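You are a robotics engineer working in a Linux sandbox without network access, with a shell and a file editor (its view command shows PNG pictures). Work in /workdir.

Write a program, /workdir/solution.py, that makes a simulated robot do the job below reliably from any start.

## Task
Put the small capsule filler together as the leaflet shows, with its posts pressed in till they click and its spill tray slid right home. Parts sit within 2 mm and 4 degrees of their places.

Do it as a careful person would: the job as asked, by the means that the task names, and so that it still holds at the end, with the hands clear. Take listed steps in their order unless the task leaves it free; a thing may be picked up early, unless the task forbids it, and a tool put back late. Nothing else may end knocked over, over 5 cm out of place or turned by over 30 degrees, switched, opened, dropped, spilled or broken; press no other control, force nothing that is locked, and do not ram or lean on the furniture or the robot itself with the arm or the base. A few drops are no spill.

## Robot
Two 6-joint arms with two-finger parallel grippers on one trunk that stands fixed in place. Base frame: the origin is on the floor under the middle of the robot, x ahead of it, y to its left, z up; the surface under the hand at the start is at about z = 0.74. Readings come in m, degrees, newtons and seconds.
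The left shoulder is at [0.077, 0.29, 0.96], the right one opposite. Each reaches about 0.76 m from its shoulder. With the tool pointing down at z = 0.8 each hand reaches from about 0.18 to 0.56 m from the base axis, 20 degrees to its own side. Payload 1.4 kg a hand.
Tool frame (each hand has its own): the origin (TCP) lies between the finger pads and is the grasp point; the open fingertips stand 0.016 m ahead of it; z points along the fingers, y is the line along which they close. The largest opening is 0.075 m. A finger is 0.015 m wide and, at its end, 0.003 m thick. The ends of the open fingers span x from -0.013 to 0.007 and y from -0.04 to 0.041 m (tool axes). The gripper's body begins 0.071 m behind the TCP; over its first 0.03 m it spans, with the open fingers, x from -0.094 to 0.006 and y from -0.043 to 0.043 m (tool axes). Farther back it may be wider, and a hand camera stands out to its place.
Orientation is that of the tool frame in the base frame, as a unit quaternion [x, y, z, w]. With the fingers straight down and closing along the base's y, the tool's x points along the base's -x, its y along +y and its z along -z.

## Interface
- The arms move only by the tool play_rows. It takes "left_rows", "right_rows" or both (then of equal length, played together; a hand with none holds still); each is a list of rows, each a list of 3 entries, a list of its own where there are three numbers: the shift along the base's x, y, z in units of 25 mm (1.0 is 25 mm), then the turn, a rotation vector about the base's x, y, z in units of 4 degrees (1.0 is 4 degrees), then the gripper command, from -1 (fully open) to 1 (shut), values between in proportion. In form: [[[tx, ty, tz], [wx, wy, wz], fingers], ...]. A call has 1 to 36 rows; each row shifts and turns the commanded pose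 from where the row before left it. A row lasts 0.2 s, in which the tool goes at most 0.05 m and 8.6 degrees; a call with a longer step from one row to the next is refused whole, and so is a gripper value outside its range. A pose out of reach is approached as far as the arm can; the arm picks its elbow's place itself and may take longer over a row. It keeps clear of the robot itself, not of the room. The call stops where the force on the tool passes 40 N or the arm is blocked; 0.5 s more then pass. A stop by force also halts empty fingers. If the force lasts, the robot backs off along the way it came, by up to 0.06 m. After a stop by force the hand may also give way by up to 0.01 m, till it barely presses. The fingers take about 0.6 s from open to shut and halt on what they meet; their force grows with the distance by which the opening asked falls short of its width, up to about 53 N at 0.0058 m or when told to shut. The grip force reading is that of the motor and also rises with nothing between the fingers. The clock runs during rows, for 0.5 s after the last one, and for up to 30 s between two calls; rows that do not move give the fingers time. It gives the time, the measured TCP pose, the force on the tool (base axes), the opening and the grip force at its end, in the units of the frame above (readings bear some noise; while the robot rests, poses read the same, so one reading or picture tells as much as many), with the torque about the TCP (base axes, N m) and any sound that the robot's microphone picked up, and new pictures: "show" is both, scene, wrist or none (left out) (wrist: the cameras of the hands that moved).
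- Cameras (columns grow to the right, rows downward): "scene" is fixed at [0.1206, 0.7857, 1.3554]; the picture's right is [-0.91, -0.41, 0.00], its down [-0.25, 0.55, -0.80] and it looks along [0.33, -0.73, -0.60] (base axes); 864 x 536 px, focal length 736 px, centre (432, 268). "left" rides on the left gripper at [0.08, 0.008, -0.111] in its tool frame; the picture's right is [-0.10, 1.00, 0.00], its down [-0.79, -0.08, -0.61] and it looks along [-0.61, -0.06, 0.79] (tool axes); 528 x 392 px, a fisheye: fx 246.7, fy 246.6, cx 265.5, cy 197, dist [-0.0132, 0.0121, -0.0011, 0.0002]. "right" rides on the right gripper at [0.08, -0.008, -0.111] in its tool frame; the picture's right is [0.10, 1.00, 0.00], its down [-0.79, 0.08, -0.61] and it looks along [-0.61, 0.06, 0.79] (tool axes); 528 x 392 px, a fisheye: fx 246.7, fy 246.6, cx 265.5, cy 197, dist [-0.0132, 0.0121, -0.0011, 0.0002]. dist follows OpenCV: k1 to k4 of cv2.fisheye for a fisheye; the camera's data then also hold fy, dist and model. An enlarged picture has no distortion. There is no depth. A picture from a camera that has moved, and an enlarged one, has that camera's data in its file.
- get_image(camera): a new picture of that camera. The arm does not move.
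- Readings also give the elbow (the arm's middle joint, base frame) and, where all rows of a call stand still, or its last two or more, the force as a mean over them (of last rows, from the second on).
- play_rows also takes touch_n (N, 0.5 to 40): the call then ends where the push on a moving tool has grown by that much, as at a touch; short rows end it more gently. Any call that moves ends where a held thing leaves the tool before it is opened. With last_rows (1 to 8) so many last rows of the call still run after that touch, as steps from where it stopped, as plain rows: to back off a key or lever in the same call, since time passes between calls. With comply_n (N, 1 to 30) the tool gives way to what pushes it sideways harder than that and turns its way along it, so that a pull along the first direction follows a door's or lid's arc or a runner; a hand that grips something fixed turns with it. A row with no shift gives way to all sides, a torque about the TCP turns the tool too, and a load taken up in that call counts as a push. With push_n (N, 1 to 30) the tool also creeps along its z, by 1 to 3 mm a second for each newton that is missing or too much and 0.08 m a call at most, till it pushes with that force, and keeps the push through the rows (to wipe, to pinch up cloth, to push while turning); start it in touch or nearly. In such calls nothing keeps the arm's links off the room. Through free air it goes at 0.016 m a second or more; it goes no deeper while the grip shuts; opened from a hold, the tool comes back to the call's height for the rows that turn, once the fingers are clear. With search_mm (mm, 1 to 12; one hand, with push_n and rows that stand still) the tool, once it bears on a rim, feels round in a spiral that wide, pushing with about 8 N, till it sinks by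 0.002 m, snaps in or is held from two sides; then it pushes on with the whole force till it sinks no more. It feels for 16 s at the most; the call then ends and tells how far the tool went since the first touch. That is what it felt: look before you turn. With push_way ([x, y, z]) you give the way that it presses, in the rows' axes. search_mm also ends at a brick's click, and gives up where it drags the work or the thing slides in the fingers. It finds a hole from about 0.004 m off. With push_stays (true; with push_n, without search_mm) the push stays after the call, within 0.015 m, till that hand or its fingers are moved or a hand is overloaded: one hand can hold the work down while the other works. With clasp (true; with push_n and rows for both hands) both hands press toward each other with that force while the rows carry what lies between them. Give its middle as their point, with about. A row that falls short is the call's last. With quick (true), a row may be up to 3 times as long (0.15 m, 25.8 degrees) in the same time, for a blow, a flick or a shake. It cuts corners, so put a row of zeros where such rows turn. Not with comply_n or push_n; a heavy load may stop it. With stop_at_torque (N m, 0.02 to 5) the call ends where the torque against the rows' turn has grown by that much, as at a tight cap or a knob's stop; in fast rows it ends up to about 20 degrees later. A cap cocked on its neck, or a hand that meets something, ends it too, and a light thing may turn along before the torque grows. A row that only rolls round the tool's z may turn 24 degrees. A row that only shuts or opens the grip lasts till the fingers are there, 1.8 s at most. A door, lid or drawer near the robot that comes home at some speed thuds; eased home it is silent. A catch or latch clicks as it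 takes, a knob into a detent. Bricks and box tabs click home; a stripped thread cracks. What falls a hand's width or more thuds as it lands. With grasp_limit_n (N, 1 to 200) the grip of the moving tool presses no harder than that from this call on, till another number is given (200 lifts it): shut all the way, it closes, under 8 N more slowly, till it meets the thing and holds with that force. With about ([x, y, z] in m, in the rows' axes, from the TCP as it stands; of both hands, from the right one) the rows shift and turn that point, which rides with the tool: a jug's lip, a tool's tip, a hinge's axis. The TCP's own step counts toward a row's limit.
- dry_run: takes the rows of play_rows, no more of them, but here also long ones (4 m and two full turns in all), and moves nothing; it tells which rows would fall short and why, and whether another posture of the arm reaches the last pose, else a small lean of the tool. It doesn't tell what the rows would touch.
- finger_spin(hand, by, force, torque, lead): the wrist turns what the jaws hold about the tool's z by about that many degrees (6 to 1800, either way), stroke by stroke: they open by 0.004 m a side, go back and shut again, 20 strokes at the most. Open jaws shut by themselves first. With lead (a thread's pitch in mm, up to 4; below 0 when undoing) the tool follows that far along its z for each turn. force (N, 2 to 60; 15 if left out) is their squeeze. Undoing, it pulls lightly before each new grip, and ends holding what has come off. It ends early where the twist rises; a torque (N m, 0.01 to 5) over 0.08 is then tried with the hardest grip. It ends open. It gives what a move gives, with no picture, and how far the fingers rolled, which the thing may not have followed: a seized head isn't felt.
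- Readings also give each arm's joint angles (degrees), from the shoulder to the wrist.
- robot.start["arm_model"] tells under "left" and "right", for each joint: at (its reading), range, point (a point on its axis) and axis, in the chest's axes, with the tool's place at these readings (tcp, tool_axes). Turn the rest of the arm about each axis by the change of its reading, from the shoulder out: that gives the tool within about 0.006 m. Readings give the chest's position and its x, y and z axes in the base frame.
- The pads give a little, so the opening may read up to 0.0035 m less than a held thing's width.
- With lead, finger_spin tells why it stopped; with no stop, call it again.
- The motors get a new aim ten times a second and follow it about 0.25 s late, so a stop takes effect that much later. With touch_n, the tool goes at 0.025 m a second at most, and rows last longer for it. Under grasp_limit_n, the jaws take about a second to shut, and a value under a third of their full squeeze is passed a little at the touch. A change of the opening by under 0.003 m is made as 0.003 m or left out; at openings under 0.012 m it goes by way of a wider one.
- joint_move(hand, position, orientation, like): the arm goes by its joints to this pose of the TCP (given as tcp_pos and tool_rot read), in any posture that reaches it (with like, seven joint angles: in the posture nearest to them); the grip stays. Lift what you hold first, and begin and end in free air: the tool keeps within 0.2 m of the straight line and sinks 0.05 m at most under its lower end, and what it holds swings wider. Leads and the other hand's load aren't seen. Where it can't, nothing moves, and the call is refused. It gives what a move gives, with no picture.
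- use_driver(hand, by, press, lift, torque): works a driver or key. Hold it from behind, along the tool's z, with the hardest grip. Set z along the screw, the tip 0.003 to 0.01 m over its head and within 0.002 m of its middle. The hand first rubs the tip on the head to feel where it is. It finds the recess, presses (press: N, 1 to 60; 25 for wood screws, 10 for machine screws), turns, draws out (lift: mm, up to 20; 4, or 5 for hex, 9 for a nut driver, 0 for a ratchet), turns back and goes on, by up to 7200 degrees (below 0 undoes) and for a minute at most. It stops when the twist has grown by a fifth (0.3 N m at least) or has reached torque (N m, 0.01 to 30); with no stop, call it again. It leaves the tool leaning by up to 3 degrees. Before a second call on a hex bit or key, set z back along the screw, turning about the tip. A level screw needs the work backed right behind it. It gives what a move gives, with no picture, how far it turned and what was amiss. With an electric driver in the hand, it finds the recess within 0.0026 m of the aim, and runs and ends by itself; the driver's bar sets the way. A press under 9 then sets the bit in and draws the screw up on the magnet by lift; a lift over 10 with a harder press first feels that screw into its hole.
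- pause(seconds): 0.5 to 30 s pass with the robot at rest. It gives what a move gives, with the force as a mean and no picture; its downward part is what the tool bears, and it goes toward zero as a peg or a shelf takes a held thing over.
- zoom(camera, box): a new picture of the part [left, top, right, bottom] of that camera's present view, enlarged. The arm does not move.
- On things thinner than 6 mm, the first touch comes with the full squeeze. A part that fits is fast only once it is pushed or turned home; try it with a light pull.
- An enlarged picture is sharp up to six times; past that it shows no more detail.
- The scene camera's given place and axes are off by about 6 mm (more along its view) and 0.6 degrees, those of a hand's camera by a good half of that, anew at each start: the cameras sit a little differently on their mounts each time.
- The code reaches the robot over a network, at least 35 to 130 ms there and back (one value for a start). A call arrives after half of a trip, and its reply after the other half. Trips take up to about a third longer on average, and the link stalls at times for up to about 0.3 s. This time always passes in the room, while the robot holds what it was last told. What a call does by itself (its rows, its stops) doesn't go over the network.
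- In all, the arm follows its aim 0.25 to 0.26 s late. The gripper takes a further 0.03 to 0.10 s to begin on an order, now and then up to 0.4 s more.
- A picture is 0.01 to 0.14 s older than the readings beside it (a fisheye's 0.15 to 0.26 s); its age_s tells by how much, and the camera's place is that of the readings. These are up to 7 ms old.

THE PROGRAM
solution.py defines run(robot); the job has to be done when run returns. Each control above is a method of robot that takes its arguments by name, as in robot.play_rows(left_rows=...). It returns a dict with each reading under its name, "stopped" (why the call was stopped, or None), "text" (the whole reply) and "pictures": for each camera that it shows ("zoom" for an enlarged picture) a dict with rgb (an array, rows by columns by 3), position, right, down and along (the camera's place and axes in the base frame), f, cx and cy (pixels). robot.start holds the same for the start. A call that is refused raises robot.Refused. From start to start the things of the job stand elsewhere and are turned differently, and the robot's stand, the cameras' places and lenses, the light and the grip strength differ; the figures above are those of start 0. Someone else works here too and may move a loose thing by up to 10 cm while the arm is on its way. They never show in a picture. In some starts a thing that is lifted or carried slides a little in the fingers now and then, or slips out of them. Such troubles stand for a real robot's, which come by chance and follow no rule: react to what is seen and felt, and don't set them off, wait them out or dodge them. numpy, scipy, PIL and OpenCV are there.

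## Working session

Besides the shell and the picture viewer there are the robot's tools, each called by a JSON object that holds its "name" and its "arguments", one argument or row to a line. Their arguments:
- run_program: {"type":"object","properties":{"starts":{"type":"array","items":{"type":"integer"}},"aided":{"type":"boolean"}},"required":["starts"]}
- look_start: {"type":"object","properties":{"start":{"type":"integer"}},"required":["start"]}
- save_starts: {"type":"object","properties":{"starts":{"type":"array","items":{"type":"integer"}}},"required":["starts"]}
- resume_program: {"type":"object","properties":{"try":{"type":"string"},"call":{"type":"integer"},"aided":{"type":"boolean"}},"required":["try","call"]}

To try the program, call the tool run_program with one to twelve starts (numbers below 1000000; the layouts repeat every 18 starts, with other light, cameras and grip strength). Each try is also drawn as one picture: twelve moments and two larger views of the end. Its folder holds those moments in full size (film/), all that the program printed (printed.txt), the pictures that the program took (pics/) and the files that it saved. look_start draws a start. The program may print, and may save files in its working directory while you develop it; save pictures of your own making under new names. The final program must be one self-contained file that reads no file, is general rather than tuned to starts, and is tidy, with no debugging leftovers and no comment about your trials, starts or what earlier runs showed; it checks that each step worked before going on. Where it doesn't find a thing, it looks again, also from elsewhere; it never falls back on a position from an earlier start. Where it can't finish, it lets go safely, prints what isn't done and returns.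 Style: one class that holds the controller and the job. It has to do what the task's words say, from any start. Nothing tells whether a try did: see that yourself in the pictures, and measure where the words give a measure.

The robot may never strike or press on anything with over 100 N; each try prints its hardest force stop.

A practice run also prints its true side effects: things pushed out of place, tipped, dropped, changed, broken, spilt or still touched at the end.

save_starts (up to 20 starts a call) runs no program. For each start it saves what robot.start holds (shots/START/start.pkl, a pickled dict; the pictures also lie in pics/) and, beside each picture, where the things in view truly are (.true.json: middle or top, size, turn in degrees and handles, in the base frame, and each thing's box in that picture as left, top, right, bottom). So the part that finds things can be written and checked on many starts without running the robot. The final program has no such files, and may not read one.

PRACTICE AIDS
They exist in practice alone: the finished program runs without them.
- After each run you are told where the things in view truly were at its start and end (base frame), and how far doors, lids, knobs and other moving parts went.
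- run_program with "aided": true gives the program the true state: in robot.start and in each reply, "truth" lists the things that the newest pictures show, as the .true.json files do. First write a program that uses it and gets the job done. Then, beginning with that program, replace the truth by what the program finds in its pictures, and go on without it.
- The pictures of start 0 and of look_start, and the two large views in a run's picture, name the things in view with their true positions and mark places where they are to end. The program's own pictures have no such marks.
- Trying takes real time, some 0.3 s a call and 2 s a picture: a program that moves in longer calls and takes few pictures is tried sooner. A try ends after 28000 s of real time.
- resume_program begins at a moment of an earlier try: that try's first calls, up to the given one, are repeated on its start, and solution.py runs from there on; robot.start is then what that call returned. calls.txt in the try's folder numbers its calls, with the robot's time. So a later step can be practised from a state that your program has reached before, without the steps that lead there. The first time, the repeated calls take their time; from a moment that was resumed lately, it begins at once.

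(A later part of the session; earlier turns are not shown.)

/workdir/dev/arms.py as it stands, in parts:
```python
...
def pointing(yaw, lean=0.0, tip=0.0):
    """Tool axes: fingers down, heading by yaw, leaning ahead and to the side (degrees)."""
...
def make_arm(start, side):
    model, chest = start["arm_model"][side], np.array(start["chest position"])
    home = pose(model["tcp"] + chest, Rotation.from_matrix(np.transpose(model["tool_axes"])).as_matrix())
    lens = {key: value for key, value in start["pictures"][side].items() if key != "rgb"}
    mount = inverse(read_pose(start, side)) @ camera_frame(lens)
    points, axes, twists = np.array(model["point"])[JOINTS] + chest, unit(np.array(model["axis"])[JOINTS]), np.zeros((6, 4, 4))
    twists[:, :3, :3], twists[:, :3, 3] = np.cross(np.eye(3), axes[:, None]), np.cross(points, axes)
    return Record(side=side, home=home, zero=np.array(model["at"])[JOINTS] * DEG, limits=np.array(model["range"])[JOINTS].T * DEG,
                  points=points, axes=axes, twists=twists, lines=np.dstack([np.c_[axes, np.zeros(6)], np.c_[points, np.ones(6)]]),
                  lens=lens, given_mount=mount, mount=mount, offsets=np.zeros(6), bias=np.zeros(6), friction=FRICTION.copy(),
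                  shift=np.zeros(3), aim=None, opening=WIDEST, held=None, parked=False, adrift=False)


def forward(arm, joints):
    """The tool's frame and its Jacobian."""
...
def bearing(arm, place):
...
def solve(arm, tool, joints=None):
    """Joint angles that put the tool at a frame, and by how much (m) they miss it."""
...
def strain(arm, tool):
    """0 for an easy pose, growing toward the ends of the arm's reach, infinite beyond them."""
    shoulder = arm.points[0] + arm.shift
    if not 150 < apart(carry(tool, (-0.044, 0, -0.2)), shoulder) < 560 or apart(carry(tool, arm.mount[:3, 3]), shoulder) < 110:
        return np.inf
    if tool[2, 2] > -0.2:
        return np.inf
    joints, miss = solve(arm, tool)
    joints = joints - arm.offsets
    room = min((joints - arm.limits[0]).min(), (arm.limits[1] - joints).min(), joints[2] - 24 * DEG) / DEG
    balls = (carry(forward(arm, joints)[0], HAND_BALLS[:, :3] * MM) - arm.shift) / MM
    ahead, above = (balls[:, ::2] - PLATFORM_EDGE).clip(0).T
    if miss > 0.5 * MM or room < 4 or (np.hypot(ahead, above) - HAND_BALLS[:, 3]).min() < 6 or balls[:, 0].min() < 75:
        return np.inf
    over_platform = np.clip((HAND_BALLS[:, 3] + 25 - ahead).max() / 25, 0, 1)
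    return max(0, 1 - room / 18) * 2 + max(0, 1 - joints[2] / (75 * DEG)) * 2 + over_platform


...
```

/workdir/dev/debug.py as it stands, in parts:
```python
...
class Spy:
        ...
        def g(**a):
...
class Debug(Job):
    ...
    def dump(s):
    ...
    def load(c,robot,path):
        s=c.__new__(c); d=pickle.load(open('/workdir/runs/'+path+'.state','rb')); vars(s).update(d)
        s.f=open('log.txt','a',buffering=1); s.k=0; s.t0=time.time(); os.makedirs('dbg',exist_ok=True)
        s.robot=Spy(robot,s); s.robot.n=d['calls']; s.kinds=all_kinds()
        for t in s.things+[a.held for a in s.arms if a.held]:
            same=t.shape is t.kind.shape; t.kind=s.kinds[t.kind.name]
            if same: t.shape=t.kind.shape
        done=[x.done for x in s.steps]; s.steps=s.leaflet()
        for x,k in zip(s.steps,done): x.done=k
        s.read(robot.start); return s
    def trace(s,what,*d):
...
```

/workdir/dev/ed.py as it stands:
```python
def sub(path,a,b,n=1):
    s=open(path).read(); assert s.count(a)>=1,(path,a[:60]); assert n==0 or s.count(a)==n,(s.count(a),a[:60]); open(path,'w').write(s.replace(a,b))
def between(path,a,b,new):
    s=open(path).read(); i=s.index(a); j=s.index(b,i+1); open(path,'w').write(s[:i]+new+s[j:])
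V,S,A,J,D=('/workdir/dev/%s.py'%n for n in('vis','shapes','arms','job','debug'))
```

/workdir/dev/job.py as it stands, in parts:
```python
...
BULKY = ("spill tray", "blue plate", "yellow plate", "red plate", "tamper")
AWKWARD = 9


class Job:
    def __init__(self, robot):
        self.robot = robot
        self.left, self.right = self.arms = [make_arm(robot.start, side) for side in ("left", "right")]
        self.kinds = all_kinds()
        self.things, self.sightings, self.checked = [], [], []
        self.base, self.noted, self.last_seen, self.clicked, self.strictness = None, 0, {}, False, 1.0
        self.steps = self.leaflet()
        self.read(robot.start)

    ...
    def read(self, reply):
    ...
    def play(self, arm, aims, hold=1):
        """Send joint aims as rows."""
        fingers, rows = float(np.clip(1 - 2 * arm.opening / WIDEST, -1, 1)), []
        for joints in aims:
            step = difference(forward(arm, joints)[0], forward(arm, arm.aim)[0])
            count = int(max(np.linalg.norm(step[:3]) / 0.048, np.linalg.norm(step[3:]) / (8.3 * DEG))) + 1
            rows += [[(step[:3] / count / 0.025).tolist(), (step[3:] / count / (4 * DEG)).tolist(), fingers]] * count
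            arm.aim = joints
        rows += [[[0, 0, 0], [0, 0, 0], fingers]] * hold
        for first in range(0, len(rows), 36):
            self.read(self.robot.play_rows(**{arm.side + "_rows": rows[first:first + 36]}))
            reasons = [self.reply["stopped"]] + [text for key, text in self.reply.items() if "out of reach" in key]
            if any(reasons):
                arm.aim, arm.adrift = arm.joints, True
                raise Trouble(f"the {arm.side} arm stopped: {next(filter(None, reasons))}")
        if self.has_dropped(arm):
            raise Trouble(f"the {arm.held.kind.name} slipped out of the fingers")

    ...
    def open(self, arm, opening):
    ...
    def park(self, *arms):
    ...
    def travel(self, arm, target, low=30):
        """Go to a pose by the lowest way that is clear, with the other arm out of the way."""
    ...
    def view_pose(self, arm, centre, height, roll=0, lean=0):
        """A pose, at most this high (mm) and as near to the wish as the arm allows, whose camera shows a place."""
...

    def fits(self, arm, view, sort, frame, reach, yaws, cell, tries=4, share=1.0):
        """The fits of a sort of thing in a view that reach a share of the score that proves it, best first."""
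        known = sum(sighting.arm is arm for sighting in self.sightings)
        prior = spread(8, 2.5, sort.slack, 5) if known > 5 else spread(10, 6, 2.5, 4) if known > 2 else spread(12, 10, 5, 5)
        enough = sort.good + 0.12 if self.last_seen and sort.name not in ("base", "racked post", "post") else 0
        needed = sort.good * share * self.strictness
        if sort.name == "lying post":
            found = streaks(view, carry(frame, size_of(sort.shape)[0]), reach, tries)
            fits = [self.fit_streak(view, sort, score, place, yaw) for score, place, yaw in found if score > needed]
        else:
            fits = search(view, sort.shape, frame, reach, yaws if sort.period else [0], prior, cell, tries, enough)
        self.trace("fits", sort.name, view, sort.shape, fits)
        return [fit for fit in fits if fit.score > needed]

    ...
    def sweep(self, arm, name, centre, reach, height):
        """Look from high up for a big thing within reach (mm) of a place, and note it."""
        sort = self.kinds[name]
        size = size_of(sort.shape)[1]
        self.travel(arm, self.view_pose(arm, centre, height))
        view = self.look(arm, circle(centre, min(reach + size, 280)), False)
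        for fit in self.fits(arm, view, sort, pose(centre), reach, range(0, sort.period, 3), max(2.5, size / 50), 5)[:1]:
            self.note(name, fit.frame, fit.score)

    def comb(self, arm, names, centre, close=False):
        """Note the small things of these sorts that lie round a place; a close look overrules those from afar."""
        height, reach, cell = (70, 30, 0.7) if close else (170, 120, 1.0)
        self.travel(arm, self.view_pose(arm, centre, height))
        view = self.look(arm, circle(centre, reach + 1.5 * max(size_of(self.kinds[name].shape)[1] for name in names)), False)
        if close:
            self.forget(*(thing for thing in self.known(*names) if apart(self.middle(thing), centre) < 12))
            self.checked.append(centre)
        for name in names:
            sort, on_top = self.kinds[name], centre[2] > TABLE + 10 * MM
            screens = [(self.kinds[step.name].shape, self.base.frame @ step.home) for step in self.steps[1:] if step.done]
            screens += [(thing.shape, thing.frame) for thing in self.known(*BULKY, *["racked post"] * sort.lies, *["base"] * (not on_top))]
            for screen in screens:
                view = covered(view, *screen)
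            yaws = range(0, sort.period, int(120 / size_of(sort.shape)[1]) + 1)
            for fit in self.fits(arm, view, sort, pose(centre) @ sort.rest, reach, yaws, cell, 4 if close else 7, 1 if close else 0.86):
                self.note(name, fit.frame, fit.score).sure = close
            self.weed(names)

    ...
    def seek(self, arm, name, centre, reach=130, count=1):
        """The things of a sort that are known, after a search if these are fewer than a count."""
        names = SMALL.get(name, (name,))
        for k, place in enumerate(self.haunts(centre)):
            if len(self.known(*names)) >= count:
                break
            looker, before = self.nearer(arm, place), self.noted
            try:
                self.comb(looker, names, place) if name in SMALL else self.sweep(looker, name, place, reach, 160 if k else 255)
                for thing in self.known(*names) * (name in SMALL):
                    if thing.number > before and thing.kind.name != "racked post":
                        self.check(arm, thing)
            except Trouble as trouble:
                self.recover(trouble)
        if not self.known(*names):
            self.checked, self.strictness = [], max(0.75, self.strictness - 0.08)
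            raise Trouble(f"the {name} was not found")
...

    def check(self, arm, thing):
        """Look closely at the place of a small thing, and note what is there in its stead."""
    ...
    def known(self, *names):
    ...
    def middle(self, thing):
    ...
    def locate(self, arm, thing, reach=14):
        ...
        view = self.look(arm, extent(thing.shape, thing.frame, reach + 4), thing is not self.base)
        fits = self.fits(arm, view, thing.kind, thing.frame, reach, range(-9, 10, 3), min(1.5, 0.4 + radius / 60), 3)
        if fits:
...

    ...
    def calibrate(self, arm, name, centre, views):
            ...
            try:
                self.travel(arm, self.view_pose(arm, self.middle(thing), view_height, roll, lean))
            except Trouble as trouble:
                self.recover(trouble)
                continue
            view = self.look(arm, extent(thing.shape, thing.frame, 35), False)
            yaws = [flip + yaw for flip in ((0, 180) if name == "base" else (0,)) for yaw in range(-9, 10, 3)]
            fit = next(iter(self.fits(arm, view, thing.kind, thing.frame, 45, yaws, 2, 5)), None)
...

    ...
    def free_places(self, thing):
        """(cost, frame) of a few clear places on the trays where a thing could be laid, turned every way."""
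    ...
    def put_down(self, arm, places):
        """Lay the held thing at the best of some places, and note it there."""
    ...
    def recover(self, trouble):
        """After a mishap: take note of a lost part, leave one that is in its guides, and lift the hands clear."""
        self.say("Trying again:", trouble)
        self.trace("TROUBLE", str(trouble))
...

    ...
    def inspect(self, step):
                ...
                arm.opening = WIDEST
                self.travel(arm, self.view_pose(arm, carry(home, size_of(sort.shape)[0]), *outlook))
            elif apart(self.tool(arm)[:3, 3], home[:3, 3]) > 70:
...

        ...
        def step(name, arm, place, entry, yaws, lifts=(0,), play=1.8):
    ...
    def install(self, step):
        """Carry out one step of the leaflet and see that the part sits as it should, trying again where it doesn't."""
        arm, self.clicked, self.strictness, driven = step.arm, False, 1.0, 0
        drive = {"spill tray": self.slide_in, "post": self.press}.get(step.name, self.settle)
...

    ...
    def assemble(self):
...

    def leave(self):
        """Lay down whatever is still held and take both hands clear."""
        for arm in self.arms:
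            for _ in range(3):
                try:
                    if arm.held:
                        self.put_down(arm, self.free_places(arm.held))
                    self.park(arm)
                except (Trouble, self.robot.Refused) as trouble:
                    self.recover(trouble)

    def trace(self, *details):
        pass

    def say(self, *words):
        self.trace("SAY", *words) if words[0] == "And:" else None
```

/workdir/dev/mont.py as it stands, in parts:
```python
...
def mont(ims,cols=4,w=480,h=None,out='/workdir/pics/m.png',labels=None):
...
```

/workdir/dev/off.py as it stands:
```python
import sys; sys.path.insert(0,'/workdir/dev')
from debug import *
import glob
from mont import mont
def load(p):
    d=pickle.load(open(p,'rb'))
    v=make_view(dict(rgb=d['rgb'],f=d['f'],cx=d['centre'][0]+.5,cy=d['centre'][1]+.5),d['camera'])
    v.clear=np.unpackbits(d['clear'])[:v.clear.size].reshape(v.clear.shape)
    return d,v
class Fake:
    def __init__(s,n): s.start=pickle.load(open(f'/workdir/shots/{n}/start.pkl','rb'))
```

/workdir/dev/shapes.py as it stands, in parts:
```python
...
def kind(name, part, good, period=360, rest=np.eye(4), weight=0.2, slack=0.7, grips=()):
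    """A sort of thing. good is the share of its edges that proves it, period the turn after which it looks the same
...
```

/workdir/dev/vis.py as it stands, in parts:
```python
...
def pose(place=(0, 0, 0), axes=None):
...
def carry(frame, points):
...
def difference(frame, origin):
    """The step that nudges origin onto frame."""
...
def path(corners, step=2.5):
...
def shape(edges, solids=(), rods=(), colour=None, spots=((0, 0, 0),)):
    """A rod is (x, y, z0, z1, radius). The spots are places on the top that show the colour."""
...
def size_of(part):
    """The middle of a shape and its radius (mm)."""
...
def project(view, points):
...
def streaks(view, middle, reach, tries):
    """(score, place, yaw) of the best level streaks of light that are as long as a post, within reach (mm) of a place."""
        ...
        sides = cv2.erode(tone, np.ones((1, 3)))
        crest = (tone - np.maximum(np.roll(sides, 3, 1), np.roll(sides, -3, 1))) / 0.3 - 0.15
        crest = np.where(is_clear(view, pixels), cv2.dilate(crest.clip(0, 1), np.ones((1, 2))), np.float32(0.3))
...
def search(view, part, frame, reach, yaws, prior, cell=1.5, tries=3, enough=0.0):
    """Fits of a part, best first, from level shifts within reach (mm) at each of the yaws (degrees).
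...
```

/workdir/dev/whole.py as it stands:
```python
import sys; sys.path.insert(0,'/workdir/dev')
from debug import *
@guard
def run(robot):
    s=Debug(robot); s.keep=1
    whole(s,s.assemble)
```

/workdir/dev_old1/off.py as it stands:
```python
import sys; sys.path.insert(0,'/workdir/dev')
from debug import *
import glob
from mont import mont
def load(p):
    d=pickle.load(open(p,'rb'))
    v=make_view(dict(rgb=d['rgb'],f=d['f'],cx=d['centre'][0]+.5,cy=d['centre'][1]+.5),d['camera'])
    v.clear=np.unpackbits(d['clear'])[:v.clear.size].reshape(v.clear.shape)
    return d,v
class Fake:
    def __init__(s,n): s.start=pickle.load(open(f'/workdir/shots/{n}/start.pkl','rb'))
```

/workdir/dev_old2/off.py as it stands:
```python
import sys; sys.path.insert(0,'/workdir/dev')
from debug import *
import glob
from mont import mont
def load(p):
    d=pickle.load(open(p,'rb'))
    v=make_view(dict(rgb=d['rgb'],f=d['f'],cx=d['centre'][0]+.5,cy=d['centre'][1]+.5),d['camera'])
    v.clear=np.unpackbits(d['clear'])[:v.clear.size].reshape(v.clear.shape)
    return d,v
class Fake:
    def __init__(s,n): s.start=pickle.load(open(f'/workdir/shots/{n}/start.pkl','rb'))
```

View /workdir/pics/m.png

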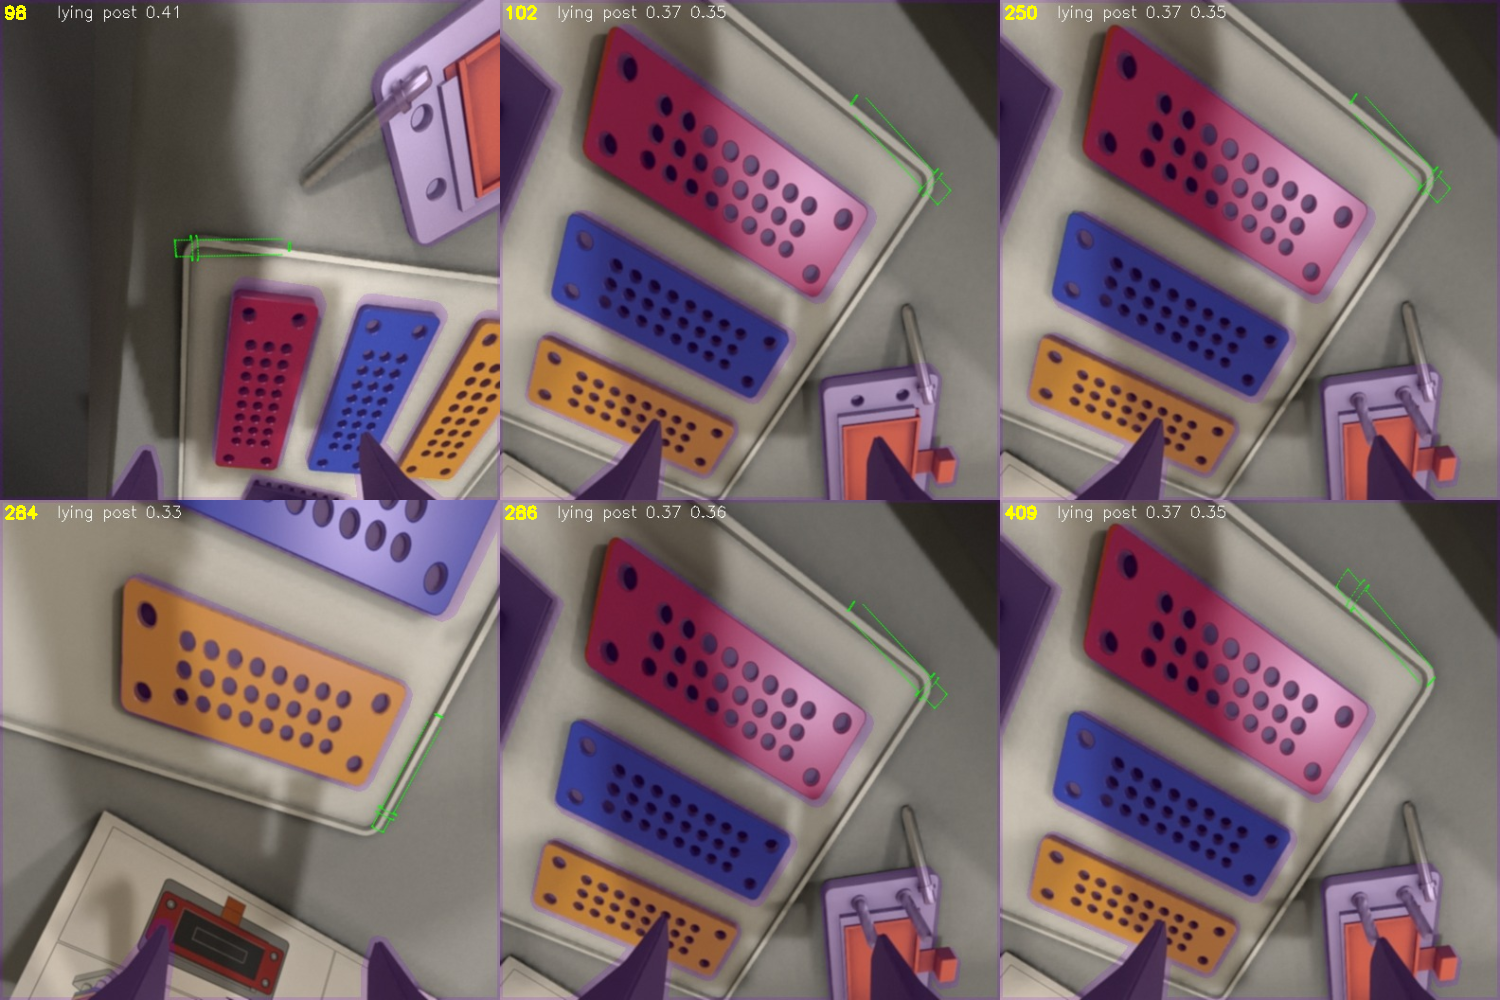

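```bash
cd /workdir; cat > solution.py <<'EOF'
import sys; sys.path.insert(0,'/workdir/dev')
from debug import *
@guard
def run(robot):
    s=Debug(robot); rng=np.random.default_rng(int(os.getcwd().split('start')[-1])); s.park(*s.arms); out=[]
    for arm in s.arms:
        sg=np.sign(arm.points[0,1]); n=0
        while n<500:
            p=np.array([rng.uniform(.13,.33),sg*rng.uniform(-.2,.45),rng.uniform(.75,.95)])
            T=pose(p,pointing(bearing(arm,p)/DEG+rng.uniform(-110,110),rng.uniform(-30,45)))
            j,miss=solve(arm,T)
            if miss>MM or min((j-arm.limits[0]).min(),(arm.limits[1]-j).min())<4*DEG or carry(T,HAND_BALLS[:,:3]*MM)[:,0].min()>.27: continue
            mid=pose((.36,p[1],.95),T[:3,:3]); a=forward(arm,arm.aim)[0]; rows=[]
            for b in (mid,T):
                d=difference(b,a); rows.append([(d[:3]/.025).tolist(),(d[3:]/(4*DEG)).tolist(),-1]); a=b
            try: r=robot.dry_run(**{arm.side+'_rows':rows})
            except robot.Refused as e: r={'text':'REFUSED '+str(e)}
            out.append((arm.side,T,j,strain(arm,T),r['text'])); n+=1
    pickle.dump((out,s.arms),open('dry.pkl','wb'))
EOF
```

```text
(no output)
```

{"name": "run_program", "arguments": {
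  "starts": [12],
  "aided": true
}}

```text
start 12: the program ran to its end; ended at 170 s after 1002 calls; force stops 0; side effects: none; picture: runs/033_start12/film.png
truly, at the start (base frame, m): filler base middle [0.337, 0.049, 0.751], turned 56.0 degrees; spill tray middle [0.308, 0.359, 0.753], turned 155.0 degrees; spacer middle [0.46, 0.351, 0.753], turned 3.0 degrees; spacer middle [0.492, 0.249, 0.753], turned -111.0 degrees; spacer middle [0.417, 0.259, 0.753], turned -146.0 degrees; spacer middle [0.236, 0.252, 0.753], turned 169.0 degrees; narrow body plate middle [0.342, -0.177, 0.748], turned -81.0 degrees; narrow middle plate middle [0.423, -0.165, 0.748], turned -81.0 degrees; narrow capping plate middle [0.261, -0.19, 0.75], turned -81.0 degrees; narrow tamper middle [0.331, -0.3, 0.761], turned -3.0 degrees; guide post middle [0.424, 0.403, 0.777], turned -81.0 degrees; guide post middle [0.433, 0.348, 0.777], turned -81.0 degrees; guide post middle [0.441, 0.293, 0.777], turned -81.0 degrees; guide post middle [0.45, 0.237, 0.777], turned -81.0 degrees; plate tray middle [0.348, -0.213, 0.744], turned -81.0 degrees; post tray middle [0.353, 0.307, 0.747], turned -81.0 degrees
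truly, at the end (base frame, m): filler base middle [0.337, 0.049, 0.751], turned 56.0 degrees; spill tray middle [0.308, 0.359, 0.753], turned 155.0 degrees; spacer middle [0.46, 0.351, 0.753], turned 3.0 degrees; spacer middle [0.492, 0.249, 0.753], turned -111.0 degrees; spacer middle [0.417, 0.259, 0.753], turned -146.0 degrees; spacer middle [0.236, 0.252, 0.753], turned 169.0 degrees; narrow body plate middle [0.342, -0.177, 0.748], turned -81.0 degrees; narrow middle plate middle [0.423, -0.165, 0.748], turned -81.0 degrees; narrow capping plate middle [0.261, -0.19, 0.75], turned -81.0 degrees; narrow tamper middle [0.331, -0.3, 0.761], turned -3.0 degrees; guide post middle [0.424, 0.403, 0.777], turned -81.0 degrees; guide post middle [0.433, 0.348, 0.777], turned -81.0 degrees; guide post middle [0.441, 0.293, 0.777], turned -81.0 degrees; guide post middle [0.45, 0.237, 0.777], turned -81.0 degrees; post tray middle [0.353, 0.307, 0.747], turned -81.0 degrees; plate tray middle [0.348, -0.213, 0.744], turned -81.0 degrees
```

```bash
cd /workdir/dev; cat > t17.py <<'EOF'
from off import *
import re,collections
out,arms=pickle.load(open('/workdir/runs/033_start12/dry.pkl','rb'))
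C=collections.Counter((re.sub(r'[-\d.]+','#',o[4])[:230],o[3]==np.inf) for o in out)
for k,n in C.most_common(12): print(n,k)
EOF
python3 t17.py
```

```text
437 ('every row is in reach', np.False_)
64 ('every row is in reach', True)
64 ("right hand would fall short: row # (row #: the arm would meet the robot's body; short by # m and # degrees; no clear posture reaches the last pose from here)", True)
57 ("left hand would fall short: row # (row #: the arm would meet the robot's body; short by # m and # degrees; no clear posture reaches the last pose from here)", True)
50 ('right hand would fall short: row #, # (row #: joint # at its end (# is at the shoulder); short by # m and # degrees; another posture of the arm reaches the last pose)', np.False_)
44 ("left hand would fall short: row # (row #: the arm would meet the robot's body; short by # m and # degrees; no clear posture reaches the last pose from here; it does with the tool turned by [#, #, #] degrees about the base axes)", True)
37 ('left hand would fall short: row #, # (row #: joint # at its end (# is at the shoulder); short by # m and # degrees; another posture of the arm reaches the last pose)', np.False_)
37 ("right hand would fall short: row # (row #: the arm would meet the robot's body; short by # m and # degrees; no clear posture reaches the last pose from here; it does with the tool turned by [#, #, #] degrees about the base axes)", True)
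34 ('left hand would fall short: row #, # (row #: joint # at its end (# is at the shoulder); short by # m and # degrees; no clear posture reaches the last pose from here)', True)
34 ('right hand would fall short: row # (row #: joint # at its end (# is at the shoulder); short by # m and # degrees; another posture of the arm reaches the last pose)', np.False_)
30 ('left hand would fall short: row # (row #: joint # at its end (# is at the shoulder); short by # m and # degrees; another posture of the arm reaches the last pose)', np.False_)
28 ('right hand would fall short: row #, # (row #: joint # at its end (# is at the shoulder); short by # m and # degrees; no clear posture reaches the last pose from here)', True)
```

```bash
cd /workdir/dev; cat > t17.py <<'EOF'
from off import *
import re,collections
out,arms=pickle.load(open('/workdir/runs/033_start12/dry.pkl','rb'))
body=[o for o in out if 'body' in o[4]]; ok=[o for o in out if 'every row' in o[4]]
miss=[o for o in body if o[3]<np.inf]
print(len(body),len(ok),len(miss))
for o in miss: print(o[0],(o[1][:3,3]/MM).round(),(carry(o[1],HAND_BALLS[:,:3]*MM)/MM).round().tolist(),'%.1f'%o[3],re.search('row \d.*degrees;',o[4])[0][:100])
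for o in [o for o in out if 'joint' in o[4] and o[3]<np.inf][:8]: print((o[2]/DEG).round(),o[4][:130])
print(arms[0].limits/DEG)
EOF
python3 t17.py 2>&1 | cut -c1-230
```

```text
/workdir/dev/t17.py:7: SyntaxWarning: invalid escape sequence '\d'
  for o in miss: print(o[0],(o[1][:3,3]/MM).round(),(carry(o[1],HAND_BALLS[:,:3]*MM)/MM).round().tolist(),'%.1f'%o[3],re.search('row \d.*degrees;',o[4])[0][:100])
229 501 27
left [ 204. -115.  808.] [[293.0, 3.0, 834.0], [214.0, -102.0, 905.0], [204.0, -115.0, 808.0]] 0.9 row 2 (row 2: the arm would meet the robot's body; short by 0.009 m and 0.0 degrees;
left [224. 367. 793.] [[211.0, 226.0, 843.0], [224.0, 366.0, 891.0], [224.0, 367.0, 793.0]] 0.9 row 2 (row 2: the arm would meet the robot's body; short by 0.009 m and 0.0 degrees;
left [196. 317. 808.] [[152.0, 370.0, 942.0], [238.0, 265.0, 881.0], [196.0, 317.0, 808.0]] 1.0 row 2 (row 2: the arm would meet the robot's body; short by 0.016 m and 0.0 degrees;
left [196.  39. 830.] [[275.0, 111.0, 936.0], [166.0, 12.0, 920.0], [196.0, 39.0, 830.0]] 1.0 row 2 (row 2: the arm would meet the robot's body; short by 0.022 m and 0.0 degrees;
left [262. 329. 780.] [[288.0, 271.0, 916.0], [232.0, 392.0, 851.0], [262.0, 329.0, 780.0]] 0.2 row 2 (row 2: the arm would meet the robot's body; short by 0.006 m and 0.0 degrees;
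left [200. 206. 816.] [[160.0, 276.0, 943.0], [230.0, 155.0, 894.0], [200.0, 206.0, 816.0]] 1.0 row 2 (row 2: the arm would meet the robot's body; short by 0.014 m and 0.0 degrees;
left [246. 262. 770.] [[251.0, 283.0, 919.0], [228.0, 177.0, 817.0], [246.0, 262.0, 770.0]] 0.4 row 2 (row 2: the arm would meet the robot's body; short by 0.008 m and 0.0 degrees;
left [195. -21. 851.] [[175.0, 72.0, 968.0], [206.0, -70.0, 936.0], [195.0, -21.0, 851.0]] 1.0 row 2 (row 2: the arm would meet the robot's body; short by 0.014 m and 0.0 degrees;
left [197.  25. 832.] [[209.0, 156.0, 903.0], [196.0, 11.0, 930.0], [197.0, 25.0, 832.0]] 1.0 row 2 (row 2: the arm would meet the robot's body; short by 0.019 m and 0.0 degrees;
left [243. 127. 793.] [[272.0, 200.0, 921.0], [221.0, 70.0, 871.0], [243.0, 127.0, 793.0]] 0.6 row 2 (row 2: the arm would meet the robot's body; short by 0.023 m and 0.0 degrees;
left [222. -21. 840.] [[275.0, 19.0, 975.0], [167.0, -62.0, 911.0], [222.0, -21.0, 840.0]] 1.0 row 2 (row 2: the arm would meet the robot's body; short by 0.006 m and 0.0 degrees;
left [185. 255. 793.] [[178.0, 273.0, 942.0], [218.0, 173.0, 839.0], [185.0, 255.0, 793.0]] 1.0 row 2 (row 2: the arm would meet the robot's body; short by 0.037 m and 0.0 degrees;
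left [194. 123. 803.] [[93.0, 174.0, 902.0], [226.0, 107.0, 895.0], [194.0, 123.0, 803.0]] 1.0 row 2 (row 2: the arm would meet the robot's body; short by 0.015 m and 0.0 degrees;
right [ 210. -429.  787.] [[147.0, -497.0, 905.0], [245.0, -391.0, 871.0], [210.0, -429.0, 787.0]] 1.0 row 2 (row 2: the arm would meet the robot's body; short by 0.01 m and 0.0 degrees;
right [186.  69. 869.] [[182.0, -50.0, 961.0], [188.0, 98.0, 964.0], [186.0, 69.0, 869.0]] 1.0 row 2 (row 2: the arm would meet the robot's body; short by 0.014 m and 0.0 degrees;
right [ 245. -348.  754.] [[250.0, -334.0, 903.0], [218.0, -433.0, 797.0], [245.0, -348.0, 754.0]] 0.7 row 2 (row 2: the arm would meet the robot's body; short by 0.01 m and 0.0 degrees;
right [ 190. -449.  816.] [[143.0, -489.0, 953.0], [243.0, -404.0, 886.0], [190.0, -449.0, 816.0]] 1.0 row 2 (row 2: the arm would meet the robot's body; short by 0.011 m and 0.0 degrees;
right [ 187. -288.  795.] [[174.0, -265.0, 943.0], [230.0, -361.0, 845.0], [187.0, -288.0, 795.0]] 1.0 row 2 (row 2: the arm would meet the robot's body; short by 0.028 m and 0.0 degrees;
right [195. -83. 841.] [[176.0, -61.0, 988.0], [251.0, -147.0, 893.0], [195.0, -83.0, 841.0]] 1.0 row 2 (row 2: the arm would meet the robot's body; short by 0.009 m and 0.0 degrees;
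right [216. -68. 769.] [[195.0, -186.0, 859.0], [221.0, -40.0, 864.0], [216.0, -68.0, 769.0]] 0.6 row 2 (row 2: the arm would meet the robot's body; short by 0.027 m and 0.0 degrees;
right [ 175. -333.  908.] [[172.0, -351.0, 1057.0], [190.0, -247.0, 953.0], [175.0, -333.0, 908.0]] 1.0 row 2 (row 2: the arm would meet the robot's body; short by 0.008 m and 0.0 degrees;
right [ 184. -351.  818.] [[172.0, -374.0, 966.0], [224.0, -276.0, 868.0], [184.0, -351.0, 818.0]] 1.0 row 2 (row 2: the arm would meet the robot's body; short by 0.028 m and 0.0 degrees;
right [ 185. -134.  865.] [[255.0, -243.0, 941.0], [175.0, -119.0, 962.0], [185.0, -134.0, 865.0]] 1.0 row 2 (row 2: the arm would meet the robot's body; short by 0.016 m and 0.0 degrees;
right [ 196. -272.  821.] [[175.0, -207.0, 954.0], [216.0, -336.0, 894.0], [196.0, -272.0, 821.0]] 1.0 row 2 (row 2: the arm would meet the robot's body; short by 0.022 m and 0.0 degrees;
right [ 191. -245.  860.] [[207.0, -293.0, 1002.0], [167.0, -173.0, 924.0], [191.0, -245.0, 860.0]] 1.0 row 2 (row 2: the arm would meet the robot's body; short by 0.018 m and 0.0 degrees;
right [ 217. -427.  826.] [[292.0, -333.0, 918.0], [199.0, -450.0, 921.0], [217.0, -427.0, 826.0]] 1.0 row 2 (row 2: the arm would meet the robot's body; short by 0.004 m and 0.0 degrees;
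right [ 209. -373.  781.] [[198.0, -332.0, 925.0], [229.0, -450.0, 840.0], [209.0, -373.0, 781.0]] 0.4 row 2 (row 2: the arm would meet the robot's body; short by 0.018 m and 0.0 degrees;
[ 62.  48.  83.  64. 128. 114.] left hand would fall short: row 1 (row 1: joint 4 at its end (1 is at the shoulder); short by 0.018 m and 2.0 degrees; another pos
[49. 33. 80. 80. 72. 54.] left hand would fall short: row 1, 2 (row 1: joint 4 at its end (1 is at the shoulder); short by 0.118 m and 8.0 degrees; another 
[54. 68. 37. 74. 93. 80.] left hand would fall short: row 1, 2 (row 1: joint 4 at its end (1 is at the shoulder); short by 0.089 m and 2.0 degrees; another 
[  69.   -1.  118.   67.   72. -105.] left hand would fall short: row 1, 2 (row 1: joint 6 at its end (1 is at the shoulder); short by 0.151 m and 83.0 degrees; another
[66. 36. 98. 46. 96. 93.] left hand would fall short: row 1, 2 (row 1: joint 4 at its end (1 is at the shoulder); short by 0.019 m and 1.0 degrees; no clear
[65. 32. 83. 64. 70. 89.] left hand would fall short: row 1, 2 (row 1: joint 4 at its end (1 is at the shoulder); short by 0.127 m and 6.0 degrees; another 
[70. 47. 78. 46. 91.  3.] left hand would fall short: row 1, 2 (row 1: joint 4 at its end (1 is at the shoulder); short by 0.051 m and 8.0 degrees; no clear
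[49. 45. 61. 74. 90. 29.] left hand would fall short: row 1 (row 1: joint 4 at its end (1 is at the shoulder); short by 0.034 m and 3.0 degrees; another pos
[[-148.  -88.    2.  -88.    2. -118.]
 [ 173.  118.  175.   88.  178.  118.]]
```

```bash
cd /workdir/dev; cat > t18.py <<'EOF'
from off import *
from scipy.optimize import minimize
out,arms=pickle.load(open('/workdir/runs/033_start12/dry.pkl','rb'))
D=[(o[1],1,o[0]) for o in out if 'body' in o[4] and 'row 1' not in o[4]]+[(o[1],0,o[0]) for o in out if 'every row' in o[4]]
T=np.array([d[0] for d in D]); y=np.array([d[1] for d in D])
def gap(x):
    B=x[2:].reshape(-1,4); B=np.vstack([B,B*(1,-1,1,1)])
    P=np.einsum('nij,kj->nki',T[:,:3,:3],B[:,:3])+T[:,None,:3,3]/MM
    a,b=P[...,0]-x[0],P[...,2]-x[1]
    return (np.where((a<0)&(b<0),np.maximum(a,b),np.hypot(a.clip(0),b.clip(0)))-B[:,3]).min(1)
x0=np.r_[130,830,88,0,-122,53,-55,0,-82,82,0,25,0,45.]
loss=lambda x:np.logaddexp(0,gap(x)*(2*y-1)/4).sum()+((x-x0)**2).sum()/1500
r=minimize(loss,x0,method='Powell'); x=r.x; g=gap(x); print(x.round(),r.fun,len(y))
for m in(0,3,6,10): print(m,'missed',((g>m)&(y==1)).sum(),'overcautious',((g<m)&(y==0)).sum())
for k in np.where((g>4)&(y==1))[0]: print(D[k][2],(T[k][:3,3]/MM).round(),g[k].round(),T[k][:3,2])
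EOF
python3 t18.py
```

```text
[  83.  843.  109.   47. -133.   44.  -32.   36.  -86.  122.   20.   36.    3.   75.] 212.25248244465445 730
0 missed 29 overcautious 24
3 missed 23 overcautious 37
6 missed 17 overcautious 45
10 missed 15 overcautious 64
left [152. 253. 928.] 5.0 [ 0.4  -0.29 -0.87]
left [150. 354. 918.] 4.0 [-0.09 -0.09 -0.99]
left [262. 329. 780.] 5.0 [ 0.08 -0.17 -0.98]
left [179. 254. 908.] 5.0 [ 0.35 -0.3  -0.89]
left [157. 245. 946.] 24.0 [ 0.34  0.26 -0.91]
left [187. 307. 766.] 6.0 [-0.08  0.01 -1.  ]
left [204. 382. 880.] 15.0 [ 0.39  0.27 -0.88]
left [226. 330. 879.] 21.0 [ 0.56  0.34 -0.76]
left [181. 294. 913.] 10.0 [ 0.08  0.15 -0.99]
left [163. 348. 944.] 24.0 [ 0.53  0.31 -0.79]
right [ 174. -315.  921.] 13.0 [-0.08 -0.42 -0.9 ]
right [ 208. -397.  874.] 19.0 [ 0.34 -0.19 -0.92]
right [ 134. -282.  926.] 10.0 [-0.08 -0.01 -1.  ]
right [ 249. -188.  907.] 36.0 [ 0.62  0.33 -0.71]
right [ 184. -263.  917.] 12.0 [ 0.09  0.5  -0.86]
right [ 155. -355.  934.] 10.0 [ 0.25 -0.36 -0.9 ]
right [ 145. -240.  925.] 23.0 [ 0.21 -0.24 -0.95]
right [ 167. -297.  929.] 28.0 [ 0.08  0.49 -0.87]
right [ 158. -281.  946.] 27.0 [ 0.61  0.18 -0.78]
right [ 175. -333.  908.] 14.0 [-0.08 -0.47 -0.88]
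right [ 185. -134.  865.] 6.0 [-0.22  0.34 -0.92]
right [ 216. -269.  870.] 32.0 [ 0.23 -0.07 -0.97]
right [ 217. -427.  826.] 5.0 [-0.18 -0.23 -0.96]
```

```bash
cd /workdir/dev; cat > t19.py <<'EOF'
from off import *
P=np.array((0.261,-0.034,0.755)); ims=[];lab=[]
for p in sorted(glob.glob('/workdir/runs/032_start12/dbg/*.pkl'))[85:300]:
    d,v=load(p)
    if d['name']!='lying post': continue
    q=project(v,P)
    if not(60<q[0]<470 and 60<q[1]<v.rgb.shape[0]-60): continue
    masked=max([s[0] for s in streaks(v,P-UP*.005,25,2)])
    v.clear[3:-3,3:-3]=1
    S=streaks(v,P-UP*.005,25,2); lab.append('%s %.2f %.2f'%(p[-7:-4],masked,S[0][0])); q=q.astype(int).clip(90,438); ims.append(v.rgb[q[1]-90:q[1]+90,q[0]-90:q[0]+90,::-1].copy())
mont(ims[:16],8,240,labels=lab)
EOF
python3 t19.py
```

```text
(no output)
```

View /workdir/pics/m.png

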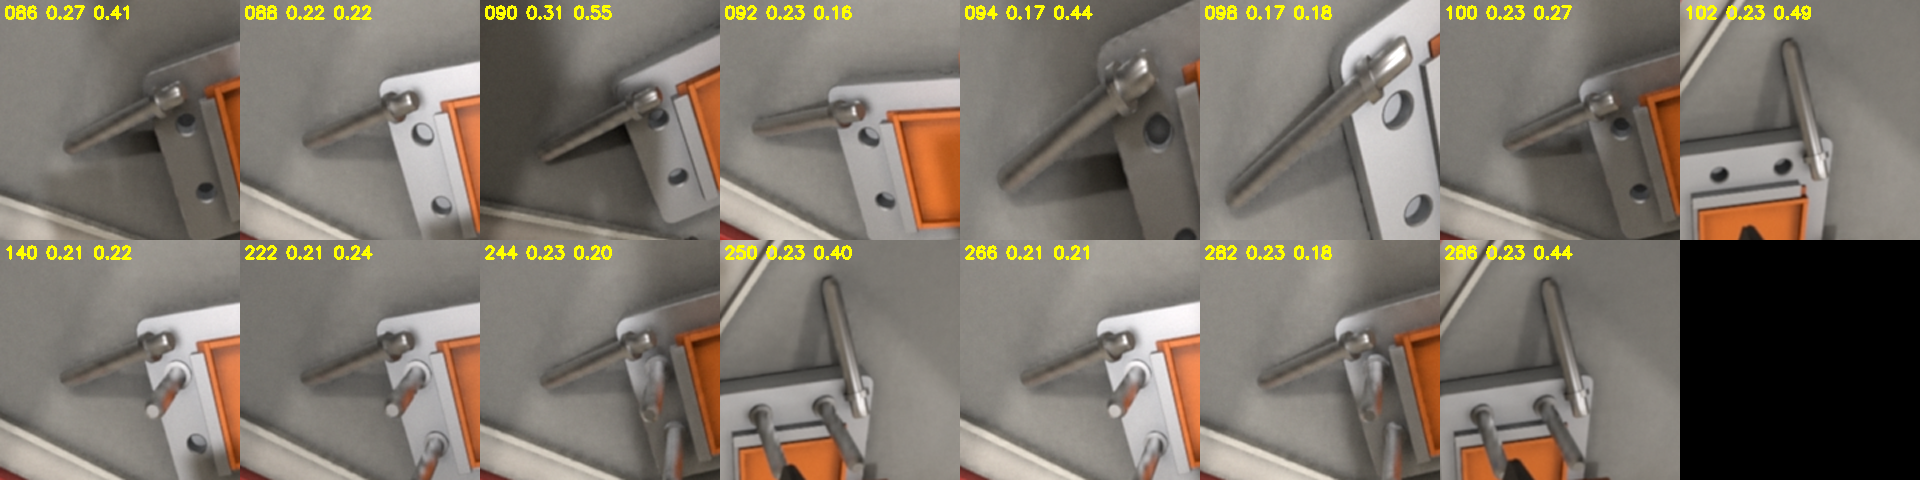

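```bash
cd /workdir/dev; python3 - <<'EOF'
from ed import *
sub(V,"/ 0.3 - 0.15","/ 0.21 - 0.15")
sub(J,'''*["racked post"] * sort.lies, *["base"] * (not on_top))]''','''*["racked post"] * sort.lies)]
            screens += [(base.shape, base.frame) for base in self.known("base") if not on_top and sort.part == "spacer"]''')
sub(J,'''    def fits(self, arm, view''','''    def point_camera(self, arm, centre, *outlook):
        """Bring the hand's camera over a place, or as near to that as the arm will go."""
        try:
            self.travel(arm, self.view_pose(arm, centre, *outlook))
        except Trouble as trouble:
            self.recover(trouble)

    def fits(self, arm, view''')
sub(J,'''            try:
                self.travel(arm, self.view_pose(arm, self.middle(thing), view_height, roll, lean))
            except Trouble as trouble:
                self.recover(trouble)
                continue
''','''            self.point_camera(arm, self.middle(thing), view_height, roll, lean)
''')
sub(J,"self.travel(arm, self.view_pose(arm, centre, height))","self.point_camera(arm, centre, height, ROLLS[self.misses % 3])",2)
sub(J,"self.travel(arm, self.view_pose(arm, carry(home, size_of(sort.shape)[0]), *outlook))","self.point_camera(arm, carry(home, size_of(sort.shape)[0]), *outlook)")
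between(J,'            try:\n                self.comb(looker','        if not self.known(*names):\n            self.checked','''            self.comb(looker, names, place) if name in SMALL else self.sweep(looker, name, place, reach, 160 if k else 255)
            for thing in self.known(*names) * (name in SMALL):
                if thing.number > before and thing.kind.name != "racked post":
                    self.check(arm, thing)
''')
sub(J,"self.checked, self.strictness = [], max(0.75, self.strictness - 0.08)","self.checked, self.misses = [], self.misses + 1")
sub(J,"needed = sort.good * share * self.strictness","needed = sort.good * share * max(0.75, 1 - 0.06 * self.misses)")
sub(J,"self.clicked, self.strictness = None, 0, {}, False, 1.0","self.clicked, self.misses = None, 0, {}, False, 0")
sub(J,"arm, self.clicked, self.strictness, driven = step.arm, False, 1.0, 0","arm, self.clicked, self.misses, driven = step.arm, False, 0, 0")
sub(J,"AWKWARD = 9","AWKWARD = 9\nROLLS = (0, 55, -55)")
sub(J,"min(1.5, 0.4 + radius / 60), 3)","min(1.5, 0.4 + radius / 60), 3,\n                         0.7 if thing.kind.name == \"lying post\" else 1)")
sub(J,'''                arm.aim, arm.adrift = arm.joints, True
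''','''                arm.barred += [forward(arm, arm.aim + arm.offsets)[0]] * any(reasons[1:])
                arm.aim, arm.adrift = arm.joints, True
''')
sub(A,"parked=False, adrift=False)","parked=False, adrift=False, barred=[])")
sub(A,'''    return max(0, 1 - room / 18) * 2 + max(0, 1 - joints[2] / (75 * DEG)) * 2 + over_platform''','''    refusals = sum(np.linalg.norm(difference(tool, frame) * (1, 1, 0.3, 0.1, 0.1, 0.1)) < 25 * MM for frame in arm.barred)
    return max(0, 1 - room / 18) * 2 + max(0, 1 - joints[2] / (75 * DEG)) * 2 + over_platform + 4 * refusals''')
between(J,'    def leave(self):','    def trace(','''    def leave(self):
        """Lay down whatever is still held and take both hands clear."""
        for arm in self.arms:
            for _ in range(3):
                try:
                    if arm.held:
                        self.put_down(arm, self.free_places(arm.held))
                    self.park(arm)
                except (Trouble, self.robot.Refused) as trouble:
                    self.recover(trouble)

    def run(self):
        try:
            self.assemble()
        except (Trouble, self.robot.Refused) as trouble:
            print("Giving up:", trouble)
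        self.leave()
        missing = [step.name for step in self.steps if not step.done]
        print("Not fitted: " + ", ".join(missing) if missing else "The capsule filler is put together.")

''')
sub(D,"        s.read(robot.start); return s","        s.misses=0\n        for a in s.arms: vars(a).setdefault('barred',[])\n        s.read(robot.start); return s")
EOF
cat > build.py <<'EOF'
import re,ast,sys
parts=[open('/workdir/dev/%s.py'%n).read() for n in('vis','shapes','arms','job')]
head=open('/workdir/dev/head.txt').read()
text=head+'\n\n'.join(re.sub(r'^from \w+ import \*\n\n','',p) for p in parts)
text=text[:text.index('    def trace(self')].rstrip()+'\n\n\ndef run(robot):\n    Job(robot).run()\n'
text=re.sub(r'^ *self\.trace\(.*\n','',text,flags=re.M).replace('self.say(','print(')
assert 'trace' not in text
ast.parse(text); open(sys.argv[1] if len(sys.argv)>1 else '/workdir/solution.py','w').write(text)
print(len(text.splitlines()),'lines; longest',max(map(len,text.splitlines())))
EOF
cat > head.txt <<'EOF'
"""Puts the capsule filler together: base, spill tray, four posts, four spacers, three plates, tamper.

Things are found by fitting models of their edges to enlarged pictures from the hand cameras. The arms' readings are
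corrected from such fits, and each part is lined up by seeing it and the base in the same picture.
"""
EOF
python3 build.py /tmp/sol.py; cp whole.py ../solution.py
```

```text
1743 lines; longest 158
```

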